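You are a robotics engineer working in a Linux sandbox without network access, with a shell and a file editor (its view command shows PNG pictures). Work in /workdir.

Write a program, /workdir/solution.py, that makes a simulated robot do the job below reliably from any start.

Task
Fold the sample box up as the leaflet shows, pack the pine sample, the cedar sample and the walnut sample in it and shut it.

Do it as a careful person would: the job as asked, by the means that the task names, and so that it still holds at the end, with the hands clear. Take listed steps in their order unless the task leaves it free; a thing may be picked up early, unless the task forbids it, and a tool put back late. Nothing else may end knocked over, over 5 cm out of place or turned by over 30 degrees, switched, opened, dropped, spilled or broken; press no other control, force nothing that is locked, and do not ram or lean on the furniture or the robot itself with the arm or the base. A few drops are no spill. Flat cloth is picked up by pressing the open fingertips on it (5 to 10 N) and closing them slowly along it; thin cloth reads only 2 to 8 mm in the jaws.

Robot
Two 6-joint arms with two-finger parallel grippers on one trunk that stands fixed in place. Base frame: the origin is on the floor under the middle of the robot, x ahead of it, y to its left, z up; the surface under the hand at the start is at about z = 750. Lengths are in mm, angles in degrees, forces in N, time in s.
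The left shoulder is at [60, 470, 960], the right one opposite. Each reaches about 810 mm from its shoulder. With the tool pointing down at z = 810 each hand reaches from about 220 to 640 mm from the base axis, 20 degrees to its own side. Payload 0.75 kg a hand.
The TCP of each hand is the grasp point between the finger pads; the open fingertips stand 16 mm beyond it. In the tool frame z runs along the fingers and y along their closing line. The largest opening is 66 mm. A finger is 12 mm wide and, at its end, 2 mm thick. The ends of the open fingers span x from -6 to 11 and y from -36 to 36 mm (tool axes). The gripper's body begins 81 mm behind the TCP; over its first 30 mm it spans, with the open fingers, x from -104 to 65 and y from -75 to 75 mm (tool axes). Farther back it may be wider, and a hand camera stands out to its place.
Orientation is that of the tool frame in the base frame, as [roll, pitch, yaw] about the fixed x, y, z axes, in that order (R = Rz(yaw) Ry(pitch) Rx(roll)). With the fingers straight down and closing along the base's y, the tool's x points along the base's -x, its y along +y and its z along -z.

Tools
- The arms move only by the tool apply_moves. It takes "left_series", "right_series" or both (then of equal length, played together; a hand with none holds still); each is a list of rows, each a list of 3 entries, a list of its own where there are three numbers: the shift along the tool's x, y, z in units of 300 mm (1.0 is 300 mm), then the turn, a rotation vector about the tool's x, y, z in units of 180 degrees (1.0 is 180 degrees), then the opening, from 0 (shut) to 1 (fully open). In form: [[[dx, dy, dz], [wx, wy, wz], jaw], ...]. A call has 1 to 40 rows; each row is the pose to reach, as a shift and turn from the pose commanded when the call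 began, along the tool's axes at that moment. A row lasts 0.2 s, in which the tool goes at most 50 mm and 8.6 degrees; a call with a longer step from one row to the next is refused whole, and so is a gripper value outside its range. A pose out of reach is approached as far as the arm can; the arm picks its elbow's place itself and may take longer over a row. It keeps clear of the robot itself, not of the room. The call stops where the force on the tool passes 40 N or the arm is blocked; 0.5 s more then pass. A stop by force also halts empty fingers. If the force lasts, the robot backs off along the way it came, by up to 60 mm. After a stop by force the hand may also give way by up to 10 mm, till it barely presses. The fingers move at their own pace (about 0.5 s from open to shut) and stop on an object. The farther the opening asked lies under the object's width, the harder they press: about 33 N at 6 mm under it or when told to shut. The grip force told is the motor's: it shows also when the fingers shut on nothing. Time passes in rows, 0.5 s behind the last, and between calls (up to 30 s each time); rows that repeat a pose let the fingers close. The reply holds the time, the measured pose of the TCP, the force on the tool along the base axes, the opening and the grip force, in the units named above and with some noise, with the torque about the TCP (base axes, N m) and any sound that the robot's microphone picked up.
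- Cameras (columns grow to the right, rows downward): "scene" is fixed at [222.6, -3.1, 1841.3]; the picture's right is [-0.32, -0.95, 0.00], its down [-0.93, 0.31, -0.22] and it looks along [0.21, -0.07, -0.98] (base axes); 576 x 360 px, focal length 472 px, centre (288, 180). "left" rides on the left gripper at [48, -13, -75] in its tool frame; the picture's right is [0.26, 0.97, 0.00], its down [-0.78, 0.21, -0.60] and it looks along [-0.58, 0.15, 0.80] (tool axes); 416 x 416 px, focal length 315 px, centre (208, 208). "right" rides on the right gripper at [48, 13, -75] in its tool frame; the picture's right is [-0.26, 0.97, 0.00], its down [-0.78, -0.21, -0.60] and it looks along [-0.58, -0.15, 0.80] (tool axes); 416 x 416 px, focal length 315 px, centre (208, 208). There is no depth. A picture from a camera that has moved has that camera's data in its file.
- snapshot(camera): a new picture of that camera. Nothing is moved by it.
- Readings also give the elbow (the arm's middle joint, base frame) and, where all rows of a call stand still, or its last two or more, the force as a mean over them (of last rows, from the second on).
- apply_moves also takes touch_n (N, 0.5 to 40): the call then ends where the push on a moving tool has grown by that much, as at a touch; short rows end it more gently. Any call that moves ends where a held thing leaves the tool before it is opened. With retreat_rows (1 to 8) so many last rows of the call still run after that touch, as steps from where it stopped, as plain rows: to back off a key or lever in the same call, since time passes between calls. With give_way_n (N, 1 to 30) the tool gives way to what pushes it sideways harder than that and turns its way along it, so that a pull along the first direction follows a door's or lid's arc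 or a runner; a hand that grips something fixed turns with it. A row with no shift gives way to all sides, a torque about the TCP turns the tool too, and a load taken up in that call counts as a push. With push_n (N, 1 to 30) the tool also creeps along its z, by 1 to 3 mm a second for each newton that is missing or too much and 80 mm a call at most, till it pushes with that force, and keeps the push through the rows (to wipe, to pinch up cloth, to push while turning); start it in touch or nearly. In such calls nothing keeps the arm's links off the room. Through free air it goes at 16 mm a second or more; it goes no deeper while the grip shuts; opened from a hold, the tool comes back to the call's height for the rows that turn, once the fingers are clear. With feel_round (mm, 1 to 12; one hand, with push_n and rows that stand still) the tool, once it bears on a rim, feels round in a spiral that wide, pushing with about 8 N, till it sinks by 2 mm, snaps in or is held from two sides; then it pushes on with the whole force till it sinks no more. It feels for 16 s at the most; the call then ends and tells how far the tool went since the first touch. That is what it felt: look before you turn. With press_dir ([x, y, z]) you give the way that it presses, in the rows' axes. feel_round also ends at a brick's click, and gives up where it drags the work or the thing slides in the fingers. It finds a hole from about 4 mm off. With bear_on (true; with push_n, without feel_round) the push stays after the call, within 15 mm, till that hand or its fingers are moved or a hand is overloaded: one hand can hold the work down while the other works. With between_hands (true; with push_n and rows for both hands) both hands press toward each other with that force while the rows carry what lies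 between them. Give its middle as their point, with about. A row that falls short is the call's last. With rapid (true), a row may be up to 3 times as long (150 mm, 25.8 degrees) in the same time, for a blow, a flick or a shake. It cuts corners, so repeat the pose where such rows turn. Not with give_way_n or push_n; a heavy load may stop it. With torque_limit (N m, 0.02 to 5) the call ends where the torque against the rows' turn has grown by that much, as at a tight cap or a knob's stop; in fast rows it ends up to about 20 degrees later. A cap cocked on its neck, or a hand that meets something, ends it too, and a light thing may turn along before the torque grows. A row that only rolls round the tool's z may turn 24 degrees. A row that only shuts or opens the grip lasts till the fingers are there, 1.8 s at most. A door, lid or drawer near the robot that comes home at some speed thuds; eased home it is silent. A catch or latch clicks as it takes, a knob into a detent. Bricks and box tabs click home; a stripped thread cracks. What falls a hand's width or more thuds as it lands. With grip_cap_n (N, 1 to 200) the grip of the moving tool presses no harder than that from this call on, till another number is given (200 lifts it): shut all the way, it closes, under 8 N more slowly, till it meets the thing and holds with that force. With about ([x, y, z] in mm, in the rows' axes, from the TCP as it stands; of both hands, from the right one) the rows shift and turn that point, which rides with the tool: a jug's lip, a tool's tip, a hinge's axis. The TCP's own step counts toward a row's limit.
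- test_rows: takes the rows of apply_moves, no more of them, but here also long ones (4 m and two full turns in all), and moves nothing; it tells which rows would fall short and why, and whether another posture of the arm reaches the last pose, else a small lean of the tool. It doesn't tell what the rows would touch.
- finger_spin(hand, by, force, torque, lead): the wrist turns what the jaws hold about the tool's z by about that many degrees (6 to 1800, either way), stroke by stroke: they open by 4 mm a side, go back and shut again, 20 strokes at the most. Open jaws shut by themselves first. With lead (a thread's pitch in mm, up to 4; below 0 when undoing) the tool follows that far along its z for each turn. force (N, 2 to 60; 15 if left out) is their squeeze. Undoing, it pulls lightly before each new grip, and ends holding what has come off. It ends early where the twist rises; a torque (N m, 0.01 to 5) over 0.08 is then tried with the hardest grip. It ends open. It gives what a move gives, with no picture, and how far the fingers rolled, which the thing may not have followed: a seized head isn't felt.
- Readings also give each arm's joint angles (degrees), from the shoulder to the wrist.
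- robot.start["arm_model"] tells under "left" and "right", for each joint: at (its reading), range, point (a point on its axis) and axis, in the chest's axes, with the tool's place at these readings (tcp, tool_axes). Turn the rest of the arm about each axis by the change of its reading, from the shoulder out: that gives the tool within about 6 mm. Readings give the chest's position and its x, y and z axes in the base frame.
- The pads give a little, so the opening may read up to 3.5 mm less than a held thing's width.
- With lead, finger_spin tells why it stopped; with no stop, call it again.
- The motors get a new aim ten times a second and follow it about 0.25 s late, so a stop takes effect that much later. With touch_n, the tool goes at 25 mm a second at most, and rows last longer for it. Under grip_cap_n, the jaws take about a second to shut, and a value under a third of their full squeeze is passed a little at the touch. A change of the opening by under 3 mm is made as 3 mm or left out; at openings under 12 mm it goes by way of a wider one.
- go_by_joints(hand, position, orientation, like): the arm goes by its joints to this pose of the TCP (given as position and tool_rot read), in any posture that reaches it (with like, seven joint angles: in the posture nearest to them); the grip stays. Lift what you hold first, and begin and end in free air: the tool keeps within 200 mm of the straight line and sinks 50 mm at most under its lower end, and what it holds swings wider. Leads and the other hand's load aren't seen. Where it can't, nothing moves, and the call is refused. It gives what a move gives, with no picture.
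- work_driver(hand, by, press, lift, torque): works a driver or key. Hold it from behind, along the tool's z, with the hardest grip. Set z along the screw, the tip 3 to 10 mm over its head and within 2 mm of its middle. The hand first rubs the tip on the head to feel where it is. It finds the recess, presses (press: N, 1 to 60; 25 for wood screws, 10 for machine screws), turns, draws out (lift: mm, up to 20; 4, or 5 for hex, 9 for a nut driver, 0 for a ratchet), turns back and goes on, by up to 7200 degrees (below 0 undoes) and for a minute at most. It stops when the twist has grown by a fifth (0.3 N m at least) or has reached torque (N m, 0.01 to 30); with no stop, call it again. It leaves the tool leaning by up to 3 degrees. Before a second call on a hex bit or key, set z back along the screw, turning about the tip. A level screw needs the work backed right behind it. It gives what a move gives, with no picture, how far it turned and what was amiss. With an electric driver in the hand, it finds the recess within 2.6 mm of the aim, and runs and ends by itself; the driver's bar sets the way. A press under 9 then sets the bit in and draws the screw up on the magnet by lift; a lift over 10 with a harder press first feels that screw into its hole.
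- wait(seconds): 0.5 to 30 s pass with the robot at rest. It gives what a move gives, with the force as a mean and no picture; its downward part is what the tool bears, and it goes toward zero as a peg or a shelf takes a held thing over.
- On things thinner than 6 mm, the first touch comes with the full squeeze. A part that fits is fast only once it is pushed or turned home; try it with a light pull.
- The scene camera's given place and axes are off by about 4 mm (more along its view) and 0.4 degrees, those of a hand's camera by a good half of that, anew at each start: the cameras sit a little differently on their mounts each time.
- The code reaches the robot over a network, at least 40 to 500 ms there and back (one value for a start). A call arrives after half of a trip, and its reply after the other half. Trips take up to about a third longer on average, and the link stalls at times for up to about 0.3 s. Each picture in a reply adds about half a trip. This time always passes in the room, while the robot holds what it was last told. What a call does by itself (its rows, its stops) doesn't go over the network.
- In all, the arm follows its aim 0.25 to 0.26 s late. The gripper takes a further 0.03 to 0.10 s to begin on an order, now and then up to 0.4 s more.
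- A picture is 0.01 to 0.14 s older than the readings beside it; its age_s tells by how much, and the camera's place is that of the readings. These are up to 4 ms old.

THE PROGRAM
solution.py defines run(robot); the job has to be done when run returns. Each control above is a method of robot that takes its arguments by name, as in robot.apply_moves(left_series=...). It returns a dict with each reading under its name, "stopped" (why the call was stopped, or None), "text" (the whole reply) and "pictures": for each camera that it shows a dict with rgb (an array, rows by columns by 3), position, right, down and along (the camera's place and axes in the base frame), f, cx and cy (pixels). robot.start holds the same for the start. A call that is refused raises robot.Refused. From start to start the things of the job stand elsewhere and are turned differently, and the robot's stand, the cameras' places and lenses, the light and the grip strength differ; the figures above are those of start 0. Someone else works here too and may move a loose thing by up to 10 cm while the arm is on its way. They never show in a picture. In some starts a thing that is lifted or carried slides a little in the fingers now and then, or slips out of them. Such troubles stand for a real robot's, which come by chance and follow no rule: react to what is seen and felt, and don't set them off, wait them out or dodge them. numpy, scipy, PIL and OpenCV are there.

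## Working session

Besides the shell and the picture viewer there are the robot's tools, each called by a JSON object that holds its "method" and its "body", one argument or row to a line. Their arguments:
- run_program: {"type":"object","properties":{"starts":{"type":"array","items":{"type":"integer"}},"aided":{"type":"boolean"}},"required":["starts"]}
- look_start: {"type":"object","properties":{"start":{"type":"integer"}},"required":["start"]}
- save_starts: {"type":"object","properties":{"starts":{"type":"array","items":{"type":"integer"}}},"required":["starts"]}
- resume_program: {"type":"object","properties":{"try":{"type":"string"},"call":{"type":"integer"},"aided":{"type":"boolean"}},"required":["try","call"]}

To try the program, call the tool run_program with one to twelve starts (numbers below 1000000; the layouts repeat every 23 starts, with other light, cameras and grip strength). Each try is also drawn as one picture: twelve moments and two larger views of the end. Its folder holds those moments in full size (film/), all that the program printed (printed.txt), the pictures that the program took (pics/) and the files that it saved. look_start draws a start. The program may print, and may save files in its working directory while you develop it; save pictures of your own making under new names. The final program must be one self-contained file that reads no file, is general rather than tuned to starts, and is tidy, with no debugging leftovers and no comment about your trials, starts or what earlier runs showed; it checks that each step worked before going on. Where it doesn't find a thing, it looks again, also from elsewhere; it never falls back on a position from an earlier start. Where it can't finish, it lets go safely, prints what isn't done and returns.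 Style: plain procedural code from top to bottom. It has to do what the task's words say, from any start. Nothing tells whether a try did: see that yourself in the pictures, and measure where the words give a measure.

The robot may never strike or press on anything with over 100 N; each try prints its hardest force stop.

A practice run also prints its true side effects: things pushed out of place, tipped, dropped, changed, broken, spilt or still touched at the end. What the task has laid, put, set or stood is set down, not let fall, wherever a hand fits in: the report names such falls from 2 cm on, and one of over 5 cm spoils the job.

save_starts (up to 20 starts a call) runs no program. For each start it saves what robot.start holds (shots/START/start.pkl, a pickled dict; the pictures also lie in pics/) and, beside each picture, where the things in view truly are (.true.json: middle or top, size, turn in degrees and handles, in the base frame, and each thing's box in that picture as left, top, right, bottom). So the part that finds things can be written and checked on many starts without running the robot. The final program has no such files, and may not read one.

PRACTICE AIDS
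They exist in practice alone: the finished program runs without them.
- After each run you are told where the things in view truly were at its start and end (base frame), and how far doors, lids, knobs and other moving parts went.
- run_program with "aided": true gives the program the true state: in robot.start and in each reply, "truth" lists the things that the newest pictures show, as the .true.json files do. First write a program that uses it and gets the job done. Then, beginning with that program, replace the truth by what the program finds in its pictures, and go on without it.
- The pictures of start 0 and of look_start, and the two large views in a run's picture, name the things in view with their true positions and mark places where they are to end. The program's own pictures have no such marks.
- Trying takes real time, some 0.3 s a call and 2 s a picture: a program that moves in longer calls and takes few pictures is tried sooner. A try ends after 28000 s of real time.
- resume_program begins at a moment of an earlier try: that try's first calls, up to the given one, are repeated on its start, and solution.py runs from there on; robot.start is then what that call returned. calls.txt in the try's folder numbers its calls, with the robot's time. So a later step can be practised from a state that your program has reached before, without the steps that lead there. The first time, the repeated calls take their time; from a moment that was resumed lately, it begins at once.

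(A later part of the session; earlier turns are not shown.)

```bash
cd /workdir && ls && wc -l src/* && cat body.py | head -50
```

```text
bak
bench.py
body.py
ed.py
fin.py
kin.py
lib0.py
mk.py
mont.py
off.py
ov.py
p.sh
pics
rect.py
runs
shots
showlog.py
showrec.py
sim.py
solution.py
src
start0
tmp
trk.py
vis.py
  316 src/10_arm.py
   46 src/15_box.py
  162 src/20_see.py
  306 src/25_track.py
   98 src/30_cal.py
  236 src/40_fold.py
  108 src/50_lid.py
   86 src/55_find.py
  112 src/60_pack.py
  139 src/70_run.py
  128 src/dev.py
 1737 total
DROPS={'pine':(0,-70),'cedar':(0,-100),'walnut':(0,0)}
def job():
    state.verbose=False
    state.fixed.append('lid'); folds.update({'back wall':8,'lid':15,'flap':59})
    real=held_offset; drops=dict(DROPS)
    def hook(piece):
        r=real(piece)
        if piece.wood in drops:
            slot=SLOTS[piece.wood]; dx,y=drops.pop(piece.wood)
            clear = in_box_frame(piece)[0][1] < -190
            move(right=[inside(slot, -170, 84) if clear else sample_grip(piece, 84), inside(slot+dx, y, 84)], step=20)
            state.carrying=False
            move(right=inside(slot+dx,y,84,0.7),rest=3)
            T=things(state.robot.snapshot(camera='right')); T.update(things(state.robot.snapshot(camera='scene')))
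            t=T.get(piece.wood+' sample'); print('dropped',t and (t['centre'],t['yaw'],t['tilt']))
            raise Trouble('dropped')
        return r
    globals()['held_offset']=hook
    try: pack_samples()
    except Trouble as t: print('STOP',t); back_off()
    print(state.samples)
```

```bash
cd /workdir && cat src/55_find.py src/60_pack.py src/70_run.py
```

```text
# ---------------------------------------------------------------- pictures of the samples

def samples_in(view, height, frame=None):
    """The rows of three holes that a view shows at this height; a row that a label begins is a sample's top.

    The height is taken from the table, or from the plane of a frame that is given in the box's frame.
    """
    xs, ys = (np.arange(-120, 120.0),) * 2 if frame else (np.arange(200, 740.0), np.arange(-520, 220.0))
    grid = np.stack([*np.meshgrid(xs, ys), np.full((len(ys), len(xs)), height)], -1)
    if frame:
        pixels = project(view, camera_of(view), frame[0] + grid @ frame[1].T)
    else:
        pixels = project(view, camera_of(view, (0, 0, 0)), grid)
    top = np.log(cv2.remap(np.float32(view.rgb), np.float32(pixels), None, cv2.INTER_LINEAR) + 1)
    light = cv2.GaussianBlur(top.mean(2), (0, 0), 1.5)
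    ring = np.uint8(np.abs(np.hypot(*np.meshgrid(*[np.arange(-9, 10)] * 2)) - 8.5) < 0.5)
    depth = cv2.erode(light, ring) - light
    centred = cv2.GaussianBlur(np.maximum(depth, 0), (0, 0), 2)
    holes = np.argwhere((centred == cv2.dilate(centred, np.ones((9, 9)))) & (depth > 0.1))[:, ::-1].astype(float)
    found = []
    for first in holes:
        for last in holes[np.abs(np.linalg.norm(holes - first, axis=1) - 39) < 8]:
            if np.linalg.norm(holes - (first + last) / 2, axis=1).min() > 2.2:
                continue
            along = (last - first) / 38

            def colours(lengthwise, across):
                spots = np.array([first + along * (u + 3) + along[::-1] * [-v, v] for u in lengthwise for v in across])
                return np.array([sample(top[..., k], spots) for k in range(3)]).T

            wood = np.median(colours(range(-6, 40, 3), (-13, -10, 10, 13)), axis=0)
            label = np.median(colours(range(-42, -19, 3), range(-10, 11, 5)), axis=0) - wood
            border = np.median(colours(range(-46, -19, 3), (-16.5, 16.5)), axis=0) - wood
            hole = np.sum(1 - np.exp(colours(range(10, 23), range(-6, 7))[:, 0] - wood[0]))
            found.append(SimpleNamespace(
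                place=first + 3 * along + [xs[0], ys[0]], yaw=np.degrees(np.arctan2(along[1], along[0])),
                scale=np.linalg.norm(along),  # dev
                wood='pine' if label[1] - label[0] < 0.18 else 'cedar' if hole > 29 else 'walnut',
                labelled=label[0] > -0.4 and label[2] - label[0] > max(0.15, 2 * abs(border[2] - border[0]) - 0.1)))
    return found


def find_sample(wood):
    """Looks for a sample in the last views of the box, and then from one viewpoint after another."""
    x, y, _ = state.box
    spots = [((490, -270), 20), ((380, -270), 20), ((x, y - 20), 80), ((500, -160), 40), ((520, -380), 0),
             ((350, -380), 0), ((330, -150), 60), ((600, -260), 0), ((x, y - 130), 0)]
    views = list(state.views)
    while views or spots:
        if not views:
            target, heading = spots.pop(0)
            move(right=view_aim('right', target, 380, lean(0, 0, heading)), step=40, swing=8)
            views.append(take_view('right'))
        for piece in samples_in(views.pop(0), 27.5):
            if piece.labelled and piece.wood == wood:
                return piece
    raise Trouble('the %s sample was not found' % wood)


def sample_on_wall(wood):
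    """The middle, in the box's frame, of a sample that leans or rests on the front wall; None if it doesn't."""
    for pitch, edge, lowest, highest in ((-42, -83, 0, 52), (42, -93, -52, 0), (0, -88, -10, 10)):
        origin, axes = np.array([0, edge, 53.0]), turn('x', pitch)
        for view in state.views:
            for piece in samples_in(view, 26, (origin, axes)):
                log('wall', pitch, view.hand.name, piece.wood, piece.labelled, piece.place, piece.yaw, piece.scale)
                if piece.labelled and piece.wood == wood and lowest < piece.place[1] < highest:
                    return origin + axes @ [*piece.place, 13]
    return None


def in_box_frame(piece):
    """A sample's middle in the box's frame, and how far its corners reach from there along x and y."""
    origin, axes = box_frame()
    along, across = np.abs(ray(piece.yaw - state.box[2]))
    return (piece.place - origin[:2]) @ axes[:2, :2], 50 * along + 19 * across


def see_close(piece, height):
    """The sample that lies or hangs about where the given one should, under the right hand's camera."""
    for seen in samples_in(take_view('right'), height):
        if np.linalg.norm(seen.place - piece.place) < 40 and np.cos(np.radians(seen.yaw - piece.yaw)) > 0.8:
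            return seen
    raise Trouble('the %s sample is not where it should be' % piece.wood)


def inside(x, y, z, jaw=None, push=0):
    """The right hand's aim over the box's floor; without a jaw it holds a sample."""
    return aim((x, y, z), lean(90, 20, 90), jaw or 0.56, push=(0, 0, -push), shut=not jaw)


def sample_grip(piece, z, jaw=None, back=0):
    """The right hand's aim for taking a sample across its width."""
    heading = (piece.yaw + 40) % 180 - 40
    tip = [*piece.place - ray(heading)[0] * back, TABLE + z]
    return room_aim(tip, lean(heading, 20, heading), jaw or 0.56, shut=not jaw)


def take_sample(piece, floor):
    """Looks at a sample again from close above it, and grips it. floor is the height on which it lies."""
    move(right=[sample_grip(piece, 130, 0.9, 50), sample_grip(piece, 46 + 6 * floor, 0.9, 25 + 5 * floor)], step=25)
    settle('right')
    seen = see_close(piece, 26 + floor)
    record('close')
    log('close', seen.place - piece.place, seen.yaw - piece.yaw, seen.scale)
    piece.place, piece.yaw = seen.place, seen.yaw
    jaw = 0.72 if floor else 0.85
    move(right=sample_grip(piece, 36 + floor, jaw), step=15)
    settle('right')
    move(right=sample_grip(piece, 15 + floor, jaw), step=10)
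    move(right=sample_grip(piece, 15 + floor), rest=2)
    if not 33 < state.reply['right_width'] < 40:
        raise Trouble('the %s sample was missed' % piece.wood)


def held_offset(piece):
    """How far the held sample's middle is from the fingertips, in the box's frame."""
    origin, axes = box_frame()
    tip = tip_now(hands['right'])
    heading = np.degrees(np.arctan2(-hands['right'].aim.rot[1, 0], -hands['right'].aim.rot[0, 0]))
    flipped = (piece.yaw + 40) % 360 > 180
    expected = SimpleNamespace(place=(origin + axes @ tip)[:2], yaw=heading + 180 * flipped, wood=piece.wood)
    seen = see_close(expected, tip[2] + 11)
    record('held')
    log('held', seen.place - expected.place, seen.scale, seen.yaw - expected.yaw)
    return (seen.place - expected.place) @ axes[:2, :2]


def pack(piece, slot):
    """Takes a sample and sets it down lengthwise in the box, slot mm beyond the middle."""
    in_box = np.abs(in_box_frame(piece)[0]).max() < 80
    if slot == 0 and not in_box:
        make_room()
    take_sample(piece, 3 if in_box else 0)
    state.carrying = True
    move(right=[sample_grip(piece, 21), sample_grip(piece, 52)], step=12)
    held_offset(piece)
    clear = in_box_frame(piece)[0][1] < -190
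    move(right=[inside(slot, -170, 84) if clear else sample_grip(piece, 84), inside(slot, 4, 84)], step=20)
    y = 4 - held_offset(piece)[1]
    move(right=inside(slot, y, 50), step=20)
    settle('right')
    move(right=[inside(slot, y, 25), inside(slot, y, 18, push=3)], step=8, rest=1)
    state.carrying = False
    move(right=inside(slot, y, 18))
    move(right=inside(slot, y, 18, 0.7), rest=2)
    move(right=[inside(slot, y, 38, 0.7), inside(slot * 0.9, y - 4, 48, 0.85), inside(slot * 0.9, -10, 100, 0.85)],
         step=15)


def make_room():
    """Spreads the two outer samples with the backs of the fingers."""
    move(right=[inside(0, 4, 70, 0.1), inside(0, 4, 19, 0.1)], step=20)
    move(right=[inside(0, 4, 19, jaw) for jaw in np.linspace(0.2, 0.66, 5)], rest=1)
    move(right=[inside(0, 4, 36, 0.55), inside(0, -10, 100, 0.6)], step=20)


def shut_lid():
    """Brings the lid over with one hand, while the other first backs the box and then tucks the flap in."""
    def behind(wall, lid, out, tilt, jaw=0.0):
        place = on_panel('lid', (0, 142.6 + out, -1), {'back wall': wall, 'lid': lid})
        return aim(place, lean(-90, tilt, 0), jaw, -1)

    def corner(lid, gap=0, push=0):
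        rear = np.array([0, 94 + gap, 41])
        line = on_panel('lid', [(0, 142.6 + out, -1) for out in np.arange(20, 80, 0.25)], {'back wall': 90, 'lid': lid})
        upper = line[np.abs(np.linalg.norm(line - rear, axis=1) - OPENING).argmin()]
        return aim(upper, lean(-90, np.degrees(np.arctan2(upper[2] - rear[2], rear[1] - upper[1])), 0), 1.0, -1,
                   (0, -push, 0))

    def stop(y=-94, z=26, push=0):
        return aim((0, y, z), lean(90, 50, 90), 0.8, push=(0, 0, -push))

    def tuck(lid, flap, out=26, gap=0):
        place = on_panel('flap', (0, 316 + out, -gap), {'back wall': 90, 'lid': lid, 'flap': flap})
        return stop(place[1] - 3, place[2])

    wall, lid = folds['back wall'], folds['lid']
    move(right=[stop(-125, 90), stop(-110), stop()], step=20)
    start = on_panel('lid', (0, 300, -22))
    move(left=[aim(start + [0, 90, 230], lean(-90, 25, -30)), aim(start + [0, 70, 110], lean(-90, 45, 0)),
               aim(start + [0, 60, 0], lean(-90, 55, 0))])
    move(left=[behind(a, lid, 157, 55) for a in np.linspace(wall, 90, 9)])
    move(left=[behind(90, 25, 125, 55), behind(90, 32, 90, 52, 0.5), corner(38, 8)], step=15)
    move(left=[corner(44, 6), corner(50, 3), corner(56), corner(62), corner(66)], step=6)
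    move(right=[stop(-125), stop(-130, 105), tuck(66, 60, gap=10)], step=20)
    move(right=[tuck(66, c) for c in (60, 75, 90, 105, 118)], step=6)
    move(right=[tuck(b, 120) for b in (69, 72, 75)], left=[corner(b) for b in (69, 72, 75)], step=6)
    move(right=[tuck(b, 120, r) for b, r in ((78, 23), (81, 15))], left=[corner(b) for b in (78, 81)], step=6)
    move(right=[stop(-110, 65), stop(-110, 90)], step=10)
    move(right=[stop(-70, 95), stop(-70, 58, 10)], left=[corner(81), corner(88)], step=8)
    pause(8)
    move(left=corner(85, 6))
    let_off('left')
    let_off('right')
    folds.update({'back wall': 88.0, 'lid': 92.0, 'flap': 86.0})


# ---------------------------------------------------------------- the job

def back_off():
    """Lets go, draws the fingers back along their length and lifts them."""
    state.carrying = False
    low = [name for name, hand in hands.items() if tip_now(hand)[2] < 200]
    for name in low * 3:
        if name in low:
            hand = hands[name]
            adopt_aim(hand)
            tip, rot, jaw = hand.aim.tip, hand.aim.rot, state.reply[name + '_width'] / OPENING
            jaw = min(1, jaw + 0.2) if hand.aim.shut else jaw
            back = [room_aim(tip - rot[:, 2] * 45 + [0, 0, up], rot, jaw) for up in (0, 70)]
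            try:
                move(**{name: room_aim(tip, rot, jaw)}, rest=2, grip_cap_n=200)
                move(**{name: back}, step=12)
                low.remove(name)
            except Trouble as trouble:
                print('backing off: %s' % trouble)


def work(what, done, step, place, *guesses):
    """Does a step, and looks at what came of it, until it is done."""
    for _ in range(5):
        if done():
            return
        state.step = what  # dev
        try:
            if place is not None:
                place_box(place)
            step()
        except Trouble as trouble:
            print('%s: %s' % (what, trouble))
            back_off()
        look(*guesses)
    if not done():
        raise Trouble('%s did not work' % what)


def set_up():
    for name in hands:
        travel(name, aside(name))
    for _ in range(3):
        find_blank()
        if calibrate():
            look()
            return
    raise Trouble('the pictures of the flat box did not agree')


def fold_tray():
    for side, name in SIDES.items():
        wall, ears = name + ' side', ['%s %s ear' % (name, end) for end in ENDS.values()]
        work('raising the ' + wall, lambda: folds[wall] > 79, lambda: fold_side(side), TRAY_PLACE,
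             spread({wall: range(0, 131, 3)}), *[spread({ear: range(-60, 16, 3)}) for ear in ears])
    for end in ENDS:
        for side in (-1, 1):
            wall, ear = SIDES[side] + ' side', '%s %s ear' % (SIDES[side], ENDS[end])
            work('folding the ' + ear, lambda: folds[ear] > 76, lambda: fold_ear(side, end), TRAY_PLACE,
                 spread({wall: range(45, 111, 3)}), spread({ear: range(-60, 161, 3)}))
    work('raising the front wall', lambda: folds['front wall'] > 33, raise_front, TRAY_PLACE,
         spread({'front wall': range(0, 91, 5), 'inner wall': range(0, 46, 5)}))
    state.clicks = 0
    work('locking the front wall', is_locked, lock_front, TRAY_PLACE,
         spread({'front wall': range(30, 96, 5), 'inner wall': range(15, 91, 5)}))
    state.fixed = ['far side', 'near side', 'far front ear', 'near front ear', 'front wall', 'inner wall']
    folds.update(dict.fromkeys(state.fixed, 90.0))


def is_locked():
    """The front wall is locked when both tabs have clicked, or when it stays rolled in without a hand."""
    return state.clicks > 1 or min(folds['front wall'], folds['inner wall']) > 85


def fold_lid():
    wall = {'back wall': range(0, 65, 3)}
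    work('raising the lid', lambda: folds['back wall'] > 25, raise_lid, TRAY_PLACE,
         spread({**wall, 'lid': range(0, 37, 4)}))
    state.fixed.append('lid')
    for side, name in SIDES.items():
        wing = name + ' wing'
        work('folding the ' + wing, lambda: folds[wing] > 82, lambda: fold_wing(side), WING_PLACES[side],
             spread({**wall, wing: (0, 88), 'flap': (-20, 0)}), spread({wing: range(-8, 121, 4)}),
             spread({'flap': range(-32, 33, 4)}))
    work('folding the flap', lambda: folds['flap'] > 42, fold_flap, PACK_PLACE,
         spread({**wall, 'flap': (-20, 0, 30, 58)}), spread({'flap': range(-32, 101, 4)}))


def is_packed(wood):
    """Whether a sample lies in its part of the box, clear of where the wings and the flap come down."""
    piece = find_sample(wood)
    middle, reach = in_box_frame(piece)
    log('packed', wood, middle, reach, piece.scale)
    return abs(middle[0] - 1.2 * SLOTS[wood]) < 16 and np.all(np.abs(middle - [0, 6]) + reach < [79, 80])


def pack_samples():
    for wood, slot in SLOTS.items():
        work('packing the %s sample' % wood, lambda: is_packed(wood), lambda: pack(find_sample(wood), slot), PACK_PLACE)


def is_level():
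    """Whether the lid lies level, judged by the slope at which its print looks the same to both hands' cameras."""
    face = np.stack([*np.meshgrid(np.arange(-76.0, 77), np.arange(150.0, 310)), np.zeros((160, 153))], -1)
    slopes, matches = np.arange(-10, 30, 0.5), []
    for slope in slopes:
        points, prints = on_panel('lid', face, {'back wall': 88, 'lid': 92 - slope}), []
        for view in state.views:
            light = np.float32(sample(view.light, project(view, camera_of(view), points)))
            prints.append(cv2.GaussianBlur(light, (0, 0), 1) - cv2.GaussianBlur(light, (0, 0), 5))
        matches.append(cv2.matchTemplate(prints[0], prints[1][:, 5:-5], cv2.TM_CCORR_NORMED).max())
    log('level', max(matches), slopes[np.argmax(matches)])
    return max(matches) > 0.6 and slopes[np.argmax(matches)] < 3


def shut_box():
    state.fixed = [panel for panel in folds if panel not in ('back wall', 'lid')]
    lid = spread({'back wall': range(4, 96, 6), 'lid': range(8, 96, 6), 'flap': (60, 86)})
    work('shutting the lid', lambda: folds['back wall'] + folds['lid'] > 162, shut_lid, None, lid)
    work('pressing the lid home', is_level, lambda: press_home(-72, 12), None, lid)


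def run(robot):
    state.robot, state.reply = robot, robot.start
    for name in ('left', 'right'):
        hands[name] = make_hand(name, robot.start)
        adopt_pose(hands[name])
    stages = [('finding the blank', set_up), ('folding the tray', fold_tray), ('folding the lid', fold_lid),
              ('packing the samples', pack_samples), ('shutting the box', shut_box)]
    for index, (_, stage) in enumerate(stages):
        try:
            stage()
        except Trouble as trouble:
            back_off()
            print('Stopped, as %s. Not done: %s.' % (trouble, ', '.join(what for what, _ in stages[index:])))
            return
    print('The box is folded, packed and shut.')
```

```bash
cd /workdir && cat src/10_arm.py src/15_box.py
```

```text
"""Folds the sample box, packs the three wood samples in it and shuts it."""
import itertools
import re
from types import SimpleNamespace

import cv2
import numpy as np
from scipy import ndimage
from scipy.optimize import least_squares
from scipy.spatial import cKDTree
from scipy.spatial.transform import Rotation

TABLE = 750.0
JOINTS = [0, 1, 3, 4, 5, 6]                              # the readings that belong to real joints
SPRING = np.array([82.0, 250, 220, 30, 70, 21])          # N m / rad
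LAG = np.radians([0.24, 0.72, 0.52, 0.2, 0.17, 0.35])      # by which friction keeps each joint behind
SAG = np.radians([0.0, 0.16, 0.13, 0.0, 0.0, 0.0])       # per N m of the arm's own weight
OPENING = 66.0

state = SimpleNamespace(robot=None, reply=None, box=np.array([430.0, 20.0, 0.0]), carrying=False, clicks=0,
                        fixed=[], views=[])
hands = {}


class Trouble(Exception):
    """A step did not work."""


# ---------------------------------------------------------------- geometry

def turn(axis, degrees):
    """Rotation matrix about 'x', 'y' or 'z'."""
    return Rotation.from_euler(axis, degrees, degrees=True).as_matrix()


def spin(vector):
    """Rotation matrix of a rotation vector."""
    return cv2.Rodrigues(np.asarray(vector, float))[0]


def rotvec(matrix):
    return Rotation.from_matrix(matrix).as_rotvec()


def lean(toward, tilt, heading):
    """Tool axes: fingers down, tipped toward an azimuth, with the hand camera looking along the heading."""
    return turn('z', toward) @ turn('y', -tilt) @ turn('z', heading - toward) @ np.diag([-1.0, 1, -1])


def box_frame(box=None):
    x, y, yaw = state.box if box is None else box
    return np.array([x, y, TABLE]), turn('z', yaw)


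# ---------------------------------------------------------------- arm model

def forward(hand, q):
    """TCP, tool axes, Jacobian and joint points for the joint angles q."""
    rot, shift, axes, points = np.eye(3), np.zeros(3), [], []
    for axis, point, angle in zip(hand.axes, hand.points, q - hand.zero):
        axes.append(rot @ axis)
        points.append(rot @ point + shift)
        joint = spin(axis * angle)
        shift = shift + rot @ (point - joint @ point)
        rot = rot @ joint
    axes, points, tcp = np.array(axes), np.array(points), rot @ hand.tcp + shift
    return tcp, rot @ hand.tool, np.vstack([np.cross(axes, tcp - points).T, axes.T]), points


def inverse(hand, tcp, rot, q):
    """Joint angles for a tool pose, found from q on, and what is left of the distance."""
    weight = np.array([1, 1, 1, 200, 200, 200.0])
    for _ in range(60):
        p, r, jacobian, _ = forward(hand, q)
        miss = np.r_[tcp - p, rotvec(rot @ r.T)] * weight
        if np.linalg.norm(miss) < 0.02:
            break
        jacobian = jacobian * weight[:, None]
        step = np.linalg.solve(jacobian.T @ jacobian + 4 * np.eye(6), jacobian.T @ miss)
        q = q + step * min(1, 0.3 / np.abs(step).max())
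    return q, np.linalg.norm(miss)


def own_weight(hand, q):
    """Torque of the arm's weight at each joint, in N m."""
    tcp, rot, jacobian, p = forward(hand, q)
    torque = np.zeros(6)
    for centre, mass, last in ((0.4 * p[1] + 0.6 * p[2], 0.8, 1), (0.6 * p[2] + 0.4 * p[4], 0.35, 2),
                               (0.15 * p[2] + 0.85 * p[4], 0.4, 3), (tcp - 125 * rot[:, 2], 0.8, 5)):
        moments = np.cross(centre - p[:last + 1], [0, 0, -9.81e-3 * mass])
        torque[:last + 1] += (moments * jacobian[3:, :last + 1].T).sum(1)
    return torque


def make_hand(name, start):
    model, chest = start['arm_model'][name], np.array([0, 0, 960.0])
    axes = np.array(model['axis'])[JOINTS]
    u, _, v = np.linalg.svd(np.array(model['tool_axes']).T)
    return SimpleNamespace(
        name=name, sign=1 if name == 'left' else -1, zero=np.radians(model['at'])[JOINTS],
        axes=axes / np.linalg.norm(axes, axis=1)[:, None], points=np.array(model['point'])[JOINTS] + chest,
        tcp=np.array(model['tcp']) + chest, tool=u @ v, limits=np.radians(model['range'])[JOINTS],
        offset=np.zeros(6), mount=np.zeros(6), bias=np.zeros(6), drag=np.zeros(6), order=None, aim=None,
        in_step=False)


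def read_pose(hand):
    rot = Rotation.from_euler('xyz', state.reply[hand.name + '_tool_rot'], degrees=True).as_matrix()
    return np.array(state.reply[hand.name + '_position'], float), rot


def read_joints(hand):
    return inverse(hand, *read_pose(hand), np.radians(state.reply[hand.name + '_joint angles'])[JOINTS])[0]


def fingertip(jaw, finger):
    """The end of a finger in tool axes; finger is -1 or 1, or 0 for the point between the two."""
    return np.array([2.8, finger * jaw * OPENING / 2, 16.0])


def tip_now(hand, finger=0):
    """Where a fingertip truly is, in the box's frame."""
    tcp, rot, _, _ = forward(hand, read_joints(hand) + hand.offset)
    origin, axes = box_frame()
    return (tcp + rot @ fingertip(state.reply[hand.name + '_width'] / OPENING, finger) - origin) @ axes


# ---------------------------------------------------------------- motion

def call(control, **arguments):
    """Calls one of the robot's controls, keeps its readings and counts the clicks that were heard."""
    try:
        reply = getattr(state.robot, control)(**arguments)
    except state.robot.Refused as refusal:
        raise Trouble('%s was refused: %s' % (control, refusal))
    state.clicks += reply['text'].count('click')
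    if control != 'snapshot':
        state.reply = reply
    return reply


def room_aim(tip, rot, jaw=0.0, finger=0, push=(0, 0, 0), shut=False):
    """A place for a fingertip, with the force that it is to exert there, in the robot's base frame.

    With shut, the jaws are told to close fully, and jaw is the opening at which the work will stop them.
    """
    return SimpleNamespace(tip=np.array(tip, float), rot=rot, jaw=jaw, finger=finger, push=np.array(push, float),
                           shut=shut)


def aim(tip, rot, jaw=0.0, finger=0, push=(0, 0, 0), shut=False, box=None):
    """The same, given in the box's frame."""
    origin, axes = box_frame(box)
    return room_aim(origin + axes @ tip, axes @ rot, jaw, finger, axes @ push, shut)


def in_reach(hand, goal):
    """The same aim, with the hand leant toward its shoulder as far as the arm's length asks for."""
    rot = goal.rot
    for _ in range(60):
        wrist = goal.tip - rot @ (fingertip(goal.jaw, goal.finger) + [0, 0, 200]) - hand.points[1]
        if np.linalg.norm(wrist) < min(596, 591 + wrist[2] / 4):
            break
        rot = spin(np.cross(rot[:, 2], wrist) / 60000) @ rot
    return room_aim(goal.tip, rot, goal.jaw, goal.finger, goal.push, goal.shut)


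def tip_of(goal, finger):
    return goal.tip + goal.rot @ (fingertip(goal.jaw, finger) - fingertip(goal.jaw, goal.finger))


def between(a, b, share):
    start = tip_of(a, b.finger)
    return room_aim(start + (b.tip - start) * share, a.rot @ spin(rotvec(a.rot.T @ b.rot) * share),
                    a.jaw + (b.jaw - a.jaw) * share, b.finger, a.push + (b.push - a.push) * share, b.shut)


def joints_for(hand, goal, q):
    """The joint readings at which the hand truly is at the goal."""
    q, miss = inverse(hand, goal.tip - goal.rot @ fingertip(goal.jaw, goal.finger), goal.rot, q + hand.offset)
    if miss > 1:
        raise Trouble('a pose is out of the %s arm\'s reach' % hand.name)
    return q - hand.offset


def order_for(hand, goal, q):
    """The pose to command so that the soft arm, against its weight and friction, rests at q and pushes as asked."""
    jacobian = forward(hand, q)[2]
    lever = goal.rot @ fingertip(goal.jaw, goal.finger)
    torque = (jacobian[:3].T @ goal.push + jacobian[3:].T @ np.cross(lever, goal.push)) / 1000
    return forward(hand, q + torque / SPRING - SAG * own_weight(hand, q) + LAG * hand.drag + hand.bias)[:2]


def adopt_aim(hand):
    """Takes the measured pose as the aim from which the next move begins."""
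    tcp, rot, _, _ = forward(hand, read_joints(hand) + hand.offset)
    old = hand.aim or room_aim(tcp, rot, 1.0)
    hand.aim = room_aim(tcp + rot @ fingertip(old.jaw, 0), rot, old.jaw, 0, old.push, old.shut)


def holding_order(hand):
    """The commanded pose after a stop: the one that just bears the arm's weight where it is."""
    q = read_joints(hand)
    return forward(hand, q - SAG * own_weight(hand, q))[:2]


def adopt_pose(hand):
    adopt_aim(hand)
    hand.order, hand.aim.push, hand.in_step = holding_order(hand), np.zeros(3), False


def move(step=30.0, swing=6.5, rest=0, left=None, right=None, **options):
    """Takes one or both hands through their aims, by at most step mm and swing degrees a row."""
    paths = {name: [in_reach(hands[name], goal) for goal in (path if isinstance(path, list) else [path])]
             for name, path in (('left', left), ('right', right)) if path is not None}
    goals = {name: [hands[name].aim] for name in paths}
    for i in range(max(len(path) for path in paths.values())):
        legs = {name: (goals[name][-1], path[min(i, len(path) - 1)]) for name, path in paths.items()}
        count = max(max(np.linalg.norm(b.tip - tip_of(a, b.finger)) / step, np.linalg.norm(b.push - a.push) / 6,
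                        np.degrees(np.linalg.norm(rotvec(a.rot.T @ b.rot))) / swing, 1) for a, b in legs.values())
        count = int(np.ceil(count - 1e-6))
        for name, (a, b) in legs.items():
            goals[name] += [between(a, b, k / count) for k in range(1, count + 1)]
    rows = {}
    for name in paths:
        hand, q = hands[name], read_joints(hands[name])
        rows[name] = []
        for goal in goals[name][1:] + goals[name][-1:] * rest:
            q, before = joints_for(hand, goal, q), q
            hand.drag = np.clip(hand.drag + (q - before) / np.radians(0.15), -1, 1)
            hand.bias *= np.exp(-np.abs(q - before) / np.radians(12))
            rows[name].append((order_for(hand, goal, q), goal))
    send(rows, **options)


def send(rows, **options):
    """Plays rows of (commanded pose, aim), 40 to a call. Card that slides out between the fingers doesn't end them."""
    while any(rows.values()):
        series = {}
        for name, part in rows.items():
            p0, r0 = hands[name].order
            series[name + '_series'] = [[list((p - p0) @ r0 / 300), list(rotvec(r0.T @ r) / np.pi),
                                         0.0 if goal.shut else float(goal.jaw)] for (p, r), goal in part[:40]]
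        call('apply_moves', **series, **options, **({'rapid': True} if too_long(series) else {}))
        for name, part in rows.items():
            hands[name].order, hands[name].aim = part[:40][-1]
        trace(rows)
        stop, played = state.reply['stopped'], 40
        if stop and 'left the tool' in stop and not state.carrying:
            count = max(len(part) for part in rows.values())
            played = min(int(re.search(r'row (\d+)', state.reply['text']).group(1)), count - 1)
            for name, hand in hands.items():
                rows.setdefault(name, [(hand.order, hand.aim)] * count)
                hand.order, hand.in_step = holding_order(hand), False
        elif stop:
            for hand in hands.values():
                adopt_pose(hand)
            raise Trouble('a move was stopped: %s' % stop)
        for name in rows:
            if name + ' hand out of reach' in state.reply['text']:
                adopt_pose(hands[name])
                raise Trouble('the %s hand fell short of a pose' % name)
        rows = {name: part[played:] for name, part in rows.items()}


def too_long(series):
    for rows in series.values():
        shifts = np.diff([[0, 0, 0]] + [row[0] for row in rows], axis=0) * 300
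        turns = Rotation.from_rotvec(np.array([[0, 0, 0]] + [row[1] for row in rows]) * np.pi)
        swings = np.degrees((turns[:-1].inv() * turns[1:]).magnitude())
        if np.linalg.norm(shifts, axis=1).max() > 49 or swings.max() > 8.5:
            return True
    return False


def settle(*names, within=1.5, tries=4):
    """In free air, corrects the hands until their fingertips are where they were aimed."""
    for _ in range(tries):
        todo = {}
        for name in names:
            hand, q = hands[name], read_joints(hands[name])
            miss = joints_for(hand, hand.aim, q) - q
            if np.linalg.norm(forward(hand, q)[2][:3] @ miss) > within:
                hand.bias += miss * np.where(miss * hand.drag > 0, 0.9, 0.3)
                todo[name] = hand.aim
        if not todo:
            break
        move(**todo)


def posture(hand, goal):
    """The joint readings for a goal with the elbow up and the wrist unwound."""
    facing = np.arctan2(hand.sign * 470 - goal.tip[1], goal.tip[0] - 60) * hand.sign
    heading = np.arctan2(-goal.rot[1, 0], -goal.rot[0, 0])
    roll = (heading * hand.sign + facing + np.pi) % (2 * np.pi) - np.pi
    return joints_for(hand, goal, np.array([facing, 0.4, 1.5, 0, 1.2, roll]))


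def travel(name, goal):
    """Goes by the joints, through free air; this also tells the program which pose is commanded."""
    hand = hands[name]
    q = posture(hand, goal)
    hand.drag, hand.bias = np.sign(q - read_joints(hand)), np.zeros(6)
    tcp, rot = order_for(hand, goal, q)
    call('go_by_joints', hand=name, position=list(tcp), like=list(np.degrees(np.insert(q, 2, 0))),
         orientation=list(Rotation.from_matrix(rot).as_euler('xyz', degrees=True)))
    hand.order, hand.aim, hand.in_step = (tcp, rot), goal, True
    trace({name: 0})


def unwind(name):
    """In free air, rolls a hand back by a quarter turn if its wrist is wound far."""
    hand, q = hands[name], read_joints(hands[name])
    if abs(q[5]) > np.radians(100):
        q[5] -= np.sign(q[5]) * np.pi / 2
        move(**{name: room_aim(hand.aim.tip + [0, 0, 50], forward(hand, q + hand.offset)[1], hand.aim.jaw)}, swing=8)


# ---------------------------------------------------------------- the box

# panel: (the panel that it hangs on, the direction in which it lies when flat, how far out its crease runs)
PANELS = {
    'far side': ('floor', 0, 86.5), 'near side': ('floor', 180, 86.5),
    'far front ear': ('far side', -90, 88), 'near front ear': ('near side', -90, 88),
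    'far back ear': ('far side', 90, 88), 'near back ear': ('near side', 90, 88),
    'front wall': ('floor', -90, 91.5), 'wall top': ('front wall', -90, 142.6), 'inner wall': ('wall top', -90, 149.5),
    'back wall': ('floor', 90, 91.5), 'lid': ('back wall', 90, 142.6), 'flap': ('lid', 90, 316),
    'far wing': ('lid', 0, 81.6), 'near wing': ('lid', 180, 81.6)}
SIDES = {1: 'far', -1: 'near'}
ENDS = {1: 'back', -1: 'front'}

# how far each panel is folded, in degrees; the narrow wall top is taken to be folded as far as the inner wall
folds = {panel: 0.0 for panel in PANELS if panel != 'wall top'}


def ray(angle):
    """Unit vectors along and across a direction in a plane."""
    along = np.array([np.cos(np.radians(angle)), np.sin(np.radians(angle))])
    return along, np.array([-along[1], along[0]])


def all_frames(angles):
    """For each panel, the shift and turn that take its points from the flat blank to their place in the box's frame."""
    frames = {'floor': (np.zeros(3), np.eye(3))}
    for panel, (parent, outward, distance) in PANELS.items():
        out, axis = ray(outward)
        angle = np.radians(angles.get(panel, angles['inner wall']))
        hinge, fold = np.array([*out * distance, 1.5]), spin(np.array([*-axis, 0]) * angle)
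        origin, axes = frames[parent]
        frames[panel] = origin + axes @ (hinge - fold @ hinge), axes @ fold
    return frames


def panel_frame(panel, angles):
    return all_frames(angles)[panel]


def on_panel(panel, point, angle=None):
    """Where a point of the flat blank is; angle, a number for this panel or a dict for several, overrides the folds."""
    changes = angle if isinstance(angle, dict) else {} if angle is None else {panel: angle}
    origin, axes = panel_frame(panel, {**folds, **changes})
    return origin + np.asarray(point, float) @ axes.T
```

```bash
cd /workdir && cat src/25_track.py; cat trk.py tmp/w.py
```

```text
# ---------------------------------------------------------------- pictures of the partly folded box

def both_halves(half):
    return half + [(-x, y) for x, y in half[::-1]]


def shapes_of_panels():
    shapes = {'floor': both_halves([(86.5, -91.5), (86.5, 91.5)]),
              'front wall': both_halves([(87.5, -142.6), (87.5, -91.5)]),
              'wall top': both_halves([(83, -149.5), (83, -142.6)]),
              'inner wall': both_halves([(80.8, -198), (82.8, -149.5)]),
              'back wall': both_halves([(87.5, 91.5), (87.5, 142.6)]),
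              'lid': both_halves([(81.6, 142.6), (81.6, 316)]), 'flap': both_halves([(77, 316), (66, 358.5)])}
    ear = [(88.7, 88), (135.5, 88), (135.5, 127), (125.6, 146.8), (88.7, 146.8)]
    for name, corners in (('side', [(86.5, -88), (137.3, -88), (137.3, 88), (86.5, 88)]), ('back ear', ear),
                          ('front ear', [(x, -y) for x, y in ear[::-1]]),
                          ('wing', [(81.6, 149), (100, 159), (110, 173), (125.2, 195), (125.2, 292), (81.6, 309.5)])):
        shapes['far ' + name], shapes['near ' + name] = corners, [(-x, y) for x, y in corners[::-1]]
    return {name: np.array(shapes[name], float) for name in ['floor', *PANELS]}


def edges_of_panels():
    """Points along the panels' edges; hinge tells which crease a point lies on, 0 for a cut edge."""
    rows = []
    for index, (name, corners) in enumerate(SHAPES.items()):
        for a, b in zip(corners, np.roll(corners, -1, axis=0)):
            length = np.linalg.norm(b - a)
            hinge = [k for k, (panel, (parent, outward, distance)) in enumerate(PANELS.items(), 1)
                     if name in (panel, parent) and np.allclose([a, b] @ ray(outward)[0], distance)]
            count = max(1, round(length / (9 if hinge else 5)))
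            for share in (np.arange(count) + 0.5) / count:
                rows.append([index, sum(hinge), length / count, *(a + (b - a) * share), *(b - a) / length])
    rows = np.array(rows)
    flat = np.zeros((len(rows), 1))
    return SimpleNamespace(panel=rows[:, 0].astype(int), hinge=rows[:, 1].astype(int), length=rows[:, 2],
                           point=np.c_[rows[:, 3:5], flat], way=np.c_[rows[:, 5:7], flat])


def map_of_panels():
    """Which panel lies at each square millimetre of the flat blank."""
    labels = np.full((600, 300), -1, np.int16)
    for index, corners in enumerate(SHAPES.values()):
        cv2.fillPoly(labels, [np.int32(corners + [150, 220])], index)
    return labels


SHAPES = shapes_of_panels()
EDGES = edges_of_panels()
PANEL_MAP = map_of_panels()
DIRECTIONS = 12


def add_edge_maps(view):
    """How strong and how clear an edge of each direction is at each pixel, and where the own fingers hide the view."""
    x, y = np.meshgrid(*[np.arange(-8, 9.0)] * 2)
    strengths, clear = [], []
    for angle in np.arange(DIRECTIONS) * 180 / DIRECTIONS:
        along, across = [x * v[0] + y * v[1] for v in ray(angle)]
        kernel = across * np.exp(-across ** 2 / 0.9 - along ** 2 / 14)
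        kernel /= (kernel * across).sum()
        strength = np.hypot(cv2.filter2D(view.light, -1, kernel), 2 * cv2.filter2D(view.red, -1, kernel))
        peak = cv2.dilate(strength, np.uint8((np.abs(along) < 0.8) & (np.abs(across) < 2.2)))
        strengths.append(strength)
        clear.append(strength ** 2 / (strength ** 2 + 0.022 ** 2) * (strength / (peak + 1e-6)) ** 2)
    view.strength, view.edge = np.float32(strengths), np.float32(clear)
    view.near_edge = np.array([cv2.GaussianBlur(cv2.dilate(m, np.ones((3, 3))), (0, 0), 0.7) for m in view.edge])
    view.camera, view.change = camera_of(view), np.zeros(6)
    view.free = np.pad(np.ones(np.subtract(view.light.shape, 8), np.uint8), 4)
    lens = view.place + view.hand.mount[:3], spin(view.hand.mount[3:]) @ view.axes
    for side in (-1, 1):
        finger = [(2.8 + x * (6 + 0.31 * back), side * (view.width / 2 + y), 17 - back)
                  for back in (0, 30, 62) for x in (-1, 1) for y in (-1, 4 + 0.42 * back)]
        cv2.fillConvexPoly(view.free, cv2.convexHull(np.int32(project(view, lens, np.array(finger)))), 0)
    table = np.percentile(view.red[view.clear > 0], 15)
    view.card = np.float32(np.clip((view.red - table - 0.18) / 0.1, -1, 1) * view.free)


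def pose_box(angles):
    """The panels' frames, and the edge points with their directions and the panels' normals, at the given folds."""
    frames = all_frames(angles)
    origins, axes = np.array([f[0] for f in frames.values()]), np.array([f[1] for f in frames.values()])
    own = axes[EDGES.panel]
    bent = np.array([True] + [abs(angles.get(panel, angles['inner wall'])) > 30 for panel in PANELS])
    return SimpleNamespace(origins=origins, axes=axes, normal=own[:, :, 2], shown=bent[EDGES.hinge],
                           point=origins[EDGES.panel] + np.einsum('nij,nj->ni', own, EDGES.point),
                           way=np.einsum('nij,nj->ni', own, EDGES.way))


def edges_in_view(view, camera, box):
    """For the outer and the inner face of the card: the edge points' pixels, and which of them can be seen."""
    points = np.array([box.point, box.point + 3 * box.normal])
    toward = camera[0] - box.point
    inner = (toward * box.normal).sum(1) > 1.5
    cut = (EDGES.hinge == 0) & ((toward * np.cross(box.way, box.normal)).sum(1) > 0)
    seen = np.array([~inner | cut, (inner | cut) & (EDGES.hinge == 0)]) & box.shown
    eye = np.einsum('pj,pjk->pk', camera[0] - box.origins, box.axes)[:, None]
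    ends = (points[seen] - box.origins[:, None]) @ box.axes
    share = (ends[..., 2] - 1.5) / (ends[..., 2] - eye[..., 2] + 1e-9)
    hit = np.clip(ends + (eye - ends) * share[..., None] + [150, 220, 0], 0, [299, 599, 0]).astype(int)
    index = np.arange(len(SHAPES))[:, None]
    hides = (share > 0.003) & (share < 1) & (PANEL_MAP[hit[..., 1], hit[..., 0]] == index)
    seen[seen] = ~(hides & (np.array([EDGES.panel] * 2)[seen] != index)).any(0)
    pixels = project(view, camera, points)
    cell = np.clip(pixels.round().astype(int), 0, len(view.free) - 1)
    way = project(view, camera, box.point + box.way) - pixels[0]
    size = np.linalg.norm(way, axis=1) + 1e-9
    return SimpleNamespace(
        points=points, pixels=pixels, seen=seen & (view.free[cell[..., 1], cell[..., 0]] > 0),
        direction=np.int64(np.arctan2(way[:, 1], way[:, 0]) / np.pi * DIRECTIONS + DIRECTIONS + 0.5) % DIRECTIONS,
        across=way[:, ::-1] * [-1, 1] / size[:, None], weight=size * EDGES.length)


def read_maps(maps, direction, pixels):
    direction = np.broadcast_to(direction, pixels.shape[:-1])
    return ndimage.map_coordinates(maps, [direction, pixels[..., 1], pixels[..., 0]], order=1)


def agreement(views, angles, panels=None):
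    """How many pixels of edge the folds put into the pictures, and how many of them meet an edge there.

    Edges that fall on one another count once.
    """
    box, length, met = pose_box(angles), 0, 0
    chosen = np.isin(EDGES.panel, [list(SHAPES).index(panel) for panel in panels]) if panels else True
    for view in views:
        edges = edges_in_view(view, view.camera, box)
        face, index = np.nonzero(edges.seen & chosen)
        pixels, across, weight = edges.pixels[face, index], edges.across[index], edges.weight[index]
        i, j = cKDTree(pixels).query_pairs(12, output_type='ndarray').T
        gap = pixels[j] - pixels[i]
        shared = (np.abs((across[i] * across[j]).sum(1)) > 0.94) * np.maximum(0, 1 - np.hypot(*gap.T) / 12)
        shared *= np.clip(5 - np.abs((gap * across[i]).sum(1)), 0, 1)
        crowd = weight + np.bincount(i, shared * weight[j], len(index)) + np.bincount(j, shared * weight[i], len(index))
        weight = weight / np.maximum(1, crowd / 12)
        length, met = length + weight.sum(), met + weight @ read_maps(view.near_edge, edges.direction[index], pixels)
    return length, met


def card_covered(views, angles):
    """The area of card, less that of bare table, which the box covers in the pictures at the given folds."""
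    frames, area = all_frames(angles), 0
    for view in views:
        cover = np.zeros(view.card.shape, np.uint8)
        for corners, (origin, axes) in zip(SHAPES.values(), frames.values()):
            pixels = project(view, view.camera, origin + corners @ axes[:, :2].T + 1.5 * axes[:, 2])
            cv2.fillPoly(cover, [np.int32(np.clip(pixels, -2000, 2000) * 8)], 1, shift=3)
        area += cv2.mean(view.card, cover)[0] * cv2.countNonZero(cover)
    return area


def scan_folds(views, choices):
    """Sets the folds to the one of the choices that fits the pictures best."""
    scores = [np.dot(agreement(views, {**folds, **choice}), [-0.4, 1]) + 0.08 * card_covered(views, {**folds, **choice})
              for choice in choices]
    folds.update(choices[np.argmax(scores)])


def scan_place(views, panels, span, turns, cell):
    """Moves the box's place to where the given panels fit the pictures best."""
    box = pose_box(folds)
    chosen = np.isin(EDGES.panel, [list(SHAPES).index(panel) for panel in panels]) & (EDGES.hinge == 0)
    steps = np.arange(-span, span + 1, cell)
    shifts = np.stack(np.meshgrid(steps, steps, [0]), -1).reshape(-1, 1, 3)
    scores = np.zeros((len(turns), len(shifts)))
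    for view in views:
        camera = camera_of(view)
        edges = edges_in_view(view, camera, box)
        face, index = [part[::2] for part in np.nonzero(edges.seen & chosen)]
        maps = np.array([cv2.GaussianBlur(cv2.dilate(m, np.ones((3, 3))), (0, 0), cell / 2) for m in view.edge])
        maps = (maps - np.array([cv2.blur(m, (25, 25)) for m in maps])) * view.free
        for score, yaw in zip(scores, turns):
            pixels = project(view, camera, edges.points[face, index] @ turn('z', yaw).T + shifts)
            column, row = np.clip(pixels + 0.5, 0, len(view.free) - 1).astype(int).T
            direction = (edges.direction[index] - round(yaw / 180 * DIRECTIONS)) % DIRECTIONS
            score += edges.weight[index] @ maps[direction[:, None], row, column]
    best, shift = np.unravel_index(scores.argmax(), scores.shape)
    state.box = state.box + [*(box_frame()[1] @ shifts[shift, 0])[:2], turns[best]]


def match_edges(view, box, reach, chosen):
    """Edge points of the model, and for each the pixel and the normal of the picture's edge that lies by it."""
    edges = edges_in_view(view, view.camera, box)
    index = np.nonzero(edges.seen.any(0) & chosen)[0]
    steps = np.arange(-reach, reach + 0.01, 0.25)
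    pixels = edges.pixels[:, index, None] + edges.across[index, None] * steps[:, None]
    strength = read_maps(view.strength, edges.direction[index, None], pixels)
    strength = (np.sqrt(strength) * edges.seen[:, index, None]).sum(0) / edges.seen[:, index].sum(0)[:, None]
    peak = strength.argmax(1)
    good = (strength.max(1) > 0.13) & (peak > 0) & (peak < len(steps) - 1)
    index = index[good]
    return index, edges.pixels[0, index] + edges.across[index] * steps[peak[good], None], edges.across[index]


def fit_box(views, shown, panels, reaches):
    """Fits the panels' folds, and a small correction of each camera's pose, to the edges of those shown."""
    chosen = np.isin(EDGES.panel, [list(SHAPES).index(panel) for panel in shown])
    start = np.array([folds[panel] for panel in panels])

    def apply(x):
        folds.update(zip(panels, start + x[6 * len(views):]))
        for view, change in zip(views, x[:6 * len(views)].reshape(-1, 6)):
            place, axes = camera_of(view)
            twist = spin(change[3:] / 300)
            view.camera = twist @ place + change[:3], twist @ axes
        return pose_box(folds)

    def misses(x):
        box = apply(x)
        return np.concatenate([((project(view, view.camera, box.point[index]) - pixels) * across).sum(1)
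                               for view, (index, pixels, across) in zip(views, matches)] + [x * stiffness])

    stiffness = np.r_[[0.1, 0.1, 0.5, 0.5, 0.5, 0.1] * len(views), [0.15] * len(panels)]
    x = np.r_[np.concatenate([view.change for view in views]), start * 0]
    for reach in reaches:
        box = apply(x)
        matches = [match_edges(view, box, reach, chosen) for view in views]
        x = least_squares(misses, x, loss='cauchy', f_scale=reach / 3, diff_step=1e-4, max_nfev=8).x
    apply(x)
    for view, change in zip(views, x[:6 * len(views)].reshape(-1, 6)):
        view.change = change


def share_seen(views, panels=None):
    """The share of the panels' edges that is found in the pictures."""
    length, met = agreement(views, folds, panels)
    return met / (length + 30)


def adopt_place(views):
    """Moves the box's place by what the cameras' corrections have in common."""
    change = np.mean([view.change for view in views], axis=0)
    state.box = state.box - [*(box_frame()[1] @ change[:3])[:2], np.degrees(change[5] / 300)]
    for view in views:
        view.change = view.change - change * [1, 1, 0, 0, 0, 1]
        place, axes = camera_of(view)
        twist = spin(view.change[3:] / 300)
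        view.camera = twist @ place + view.change[:3], twist @ axes


def spread(choices):
    """All combinations of the folds that are listed for each panel."""
    return [dict(zip(choices, angles)) for angles in itertools.product(*choices.values())]


def track_box(views, guesses, span, turns):
    """Finds the box's place and folds in the pictures. Each guess lists folds that the last step may have left."""
    changed = {panel for guess in guesses for panel in guess[0]}

    def moved(panel):
        return panel != 'floor' and (panel in changed or moved(PANELS[panel][0]))

    steady = [panel for panel in SHAPES if not moved(panel)]
    scan_place(views, steady, span, turns, 2 if span < 40 else 4)
    for view in views:
        view.camera, view.change = camera_of(view), np.zeros(6)
    fit_box(views, steady, [], (5, 3))
    for guess in guesses:
        scan_folds(views, guess)
    loose = [panel for panel in folds if (panel in changed or abs(folds[panel]) > 5) and panel not in state.fixed]
    for panel in loose:
        scan_folds(views, spread({panel: folds[panel] + np.arange(-16, 17, 2)}))
    fit_box(views, list(SHAPES), loose, (4, 3, 2))
    adopt_place(views)
    return share_seen(views)


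def view_poses(shift):
    """Aims from which both hands' cameras see the box between the fingers."""
    box = np.clip(state.box, [370, 0, -12], [420, 96, 5])
    roll = turn('y', 7 - shift / 5)
    if state.fixed:
        left = aim((-50 - shift, 300, 370), roll @ lean(-80, -8, -80), 1, box=box)
    else:
        left = aim((5 - shift, 215, 280), roll @ lean(-90, -3, -90), 1, box=box)
    return dict(left=left, right=aim((5 - shift, -200, 270), roll @ lean(90, 8, 90), 1, box=box))


def look(*guesses):
    """Brings the box's place and folds up to date. Where it is not as expected, searches widely and looks again."""
    place, angles = state.box.copy(), dict(folds)
    for name in hands:
        unwind(name)
    for shift, needed in ((0, 0.82), (0, 0.72), (40, 0.72), (80, 0.72)):
        move(**view_poses(shift), step=40, swing=8)
        for name, hand in hands.items():
            if not hand.in_step:
                travel(name, hand.aim)
        views = [take_view(name) for name in hands]
        for view in views:
            add_edge_maps(view)
        share = track_box(views, guesses, 20, range(-6, 7))
        record('look', share)
        if share > needed:
            state.views = views
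            return
        state.box = place
        folds.update(angles)
        wide = track_box(views, guesses, 130, range(-39, 40, 3))
        log('wide', wide, state.box)
        if wide > 0.6:
            place = state.box
        state.box = place
        folds.update(angles)
    raise Trouble('the box was not found')
exec(open('/workdir/off.py').read())
import time
from PIL import Image
def log(*a): pass
def load(run): return pickle.load(open('/workdir/runs/%s/recs.pkl'%run.replace('_','_start'),'rb'))
def views_of(r):
    vs=[]
    for n,(o,m) in r['arms'].items(): hands[n].offset,hands[n].mount=o,m
    for c,p,rep in r['shots']:
        state.reply=rep; state.robot=SimpleNamespace(snapshot=lambda camera:{'pictures':{camera:p},'text':''}); v=take_view(c); v.raw=p['rgb']; vs.append(v)
    return vs
def overlay(v,cam=None,sc=2,txt='',ang=None):
    im=cv2.resize(np.ascontiguousarray(v.raw).astype('uint8'),None,fx=sc,fy=sc,interpolation=cv2.INTER_CUBIC)
    e=edges_in_view(v,cam or v.camera,pose_box(ang or folds))
    for f in(0,1):
        for p,h in zip(e.pixels[f][e.seen[f]],EDGES.hinge[e.seen[f]]): cv2.circle(im,tuple(np.int32(((p+.5)*sc-.5)*16)),10,(0,255,0) if h==0 else (0,200,255),-1,cv2.LINE_AA,4)
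    c=cv2.findContours(cv2.resize(v.free,None,fx=sc,fy=sc,interpolation=0),cv2.RETR_LIST,cv2.CHAIN_APPROX_SIMPLE)[0]; cv2.drawContours(im,c,-1,(255,0,255),1)
    cv2.putText(im,txt,(3,14),0,.5,(0,255,255),1); return im
def show(ims,cols,out='tmp/m.png'):
    while len(ims)%cols: ims.append(ims[0]*0)
    Image.fromarray(np.vstack([np.hstack(ims[i:i+cols]) for i in range(0,len(ims),cols)])).save(out)
exec(open('trk.py').read())
log=print
import sys
ims=[]
for run in sys.argv[1].split(','):
  for r in load(run):
    if r['tag']=='look' and 'pack' in r['step']:
        state.box=r['est'][0]; state.views=views_of(r)[-2:]; w=r['step'].split()[2]
        t=r['samples'].get(w); o,ax=box_frame(r['box'])
        print(run,r['call'],w,sample_on_wall(w),'true',None if t is None else ((t[:3]-o)@ax,t[4]))
        ims+=[v.raw for v in state.views]
show(ims[-6:],2,'tmp/a.png')
```

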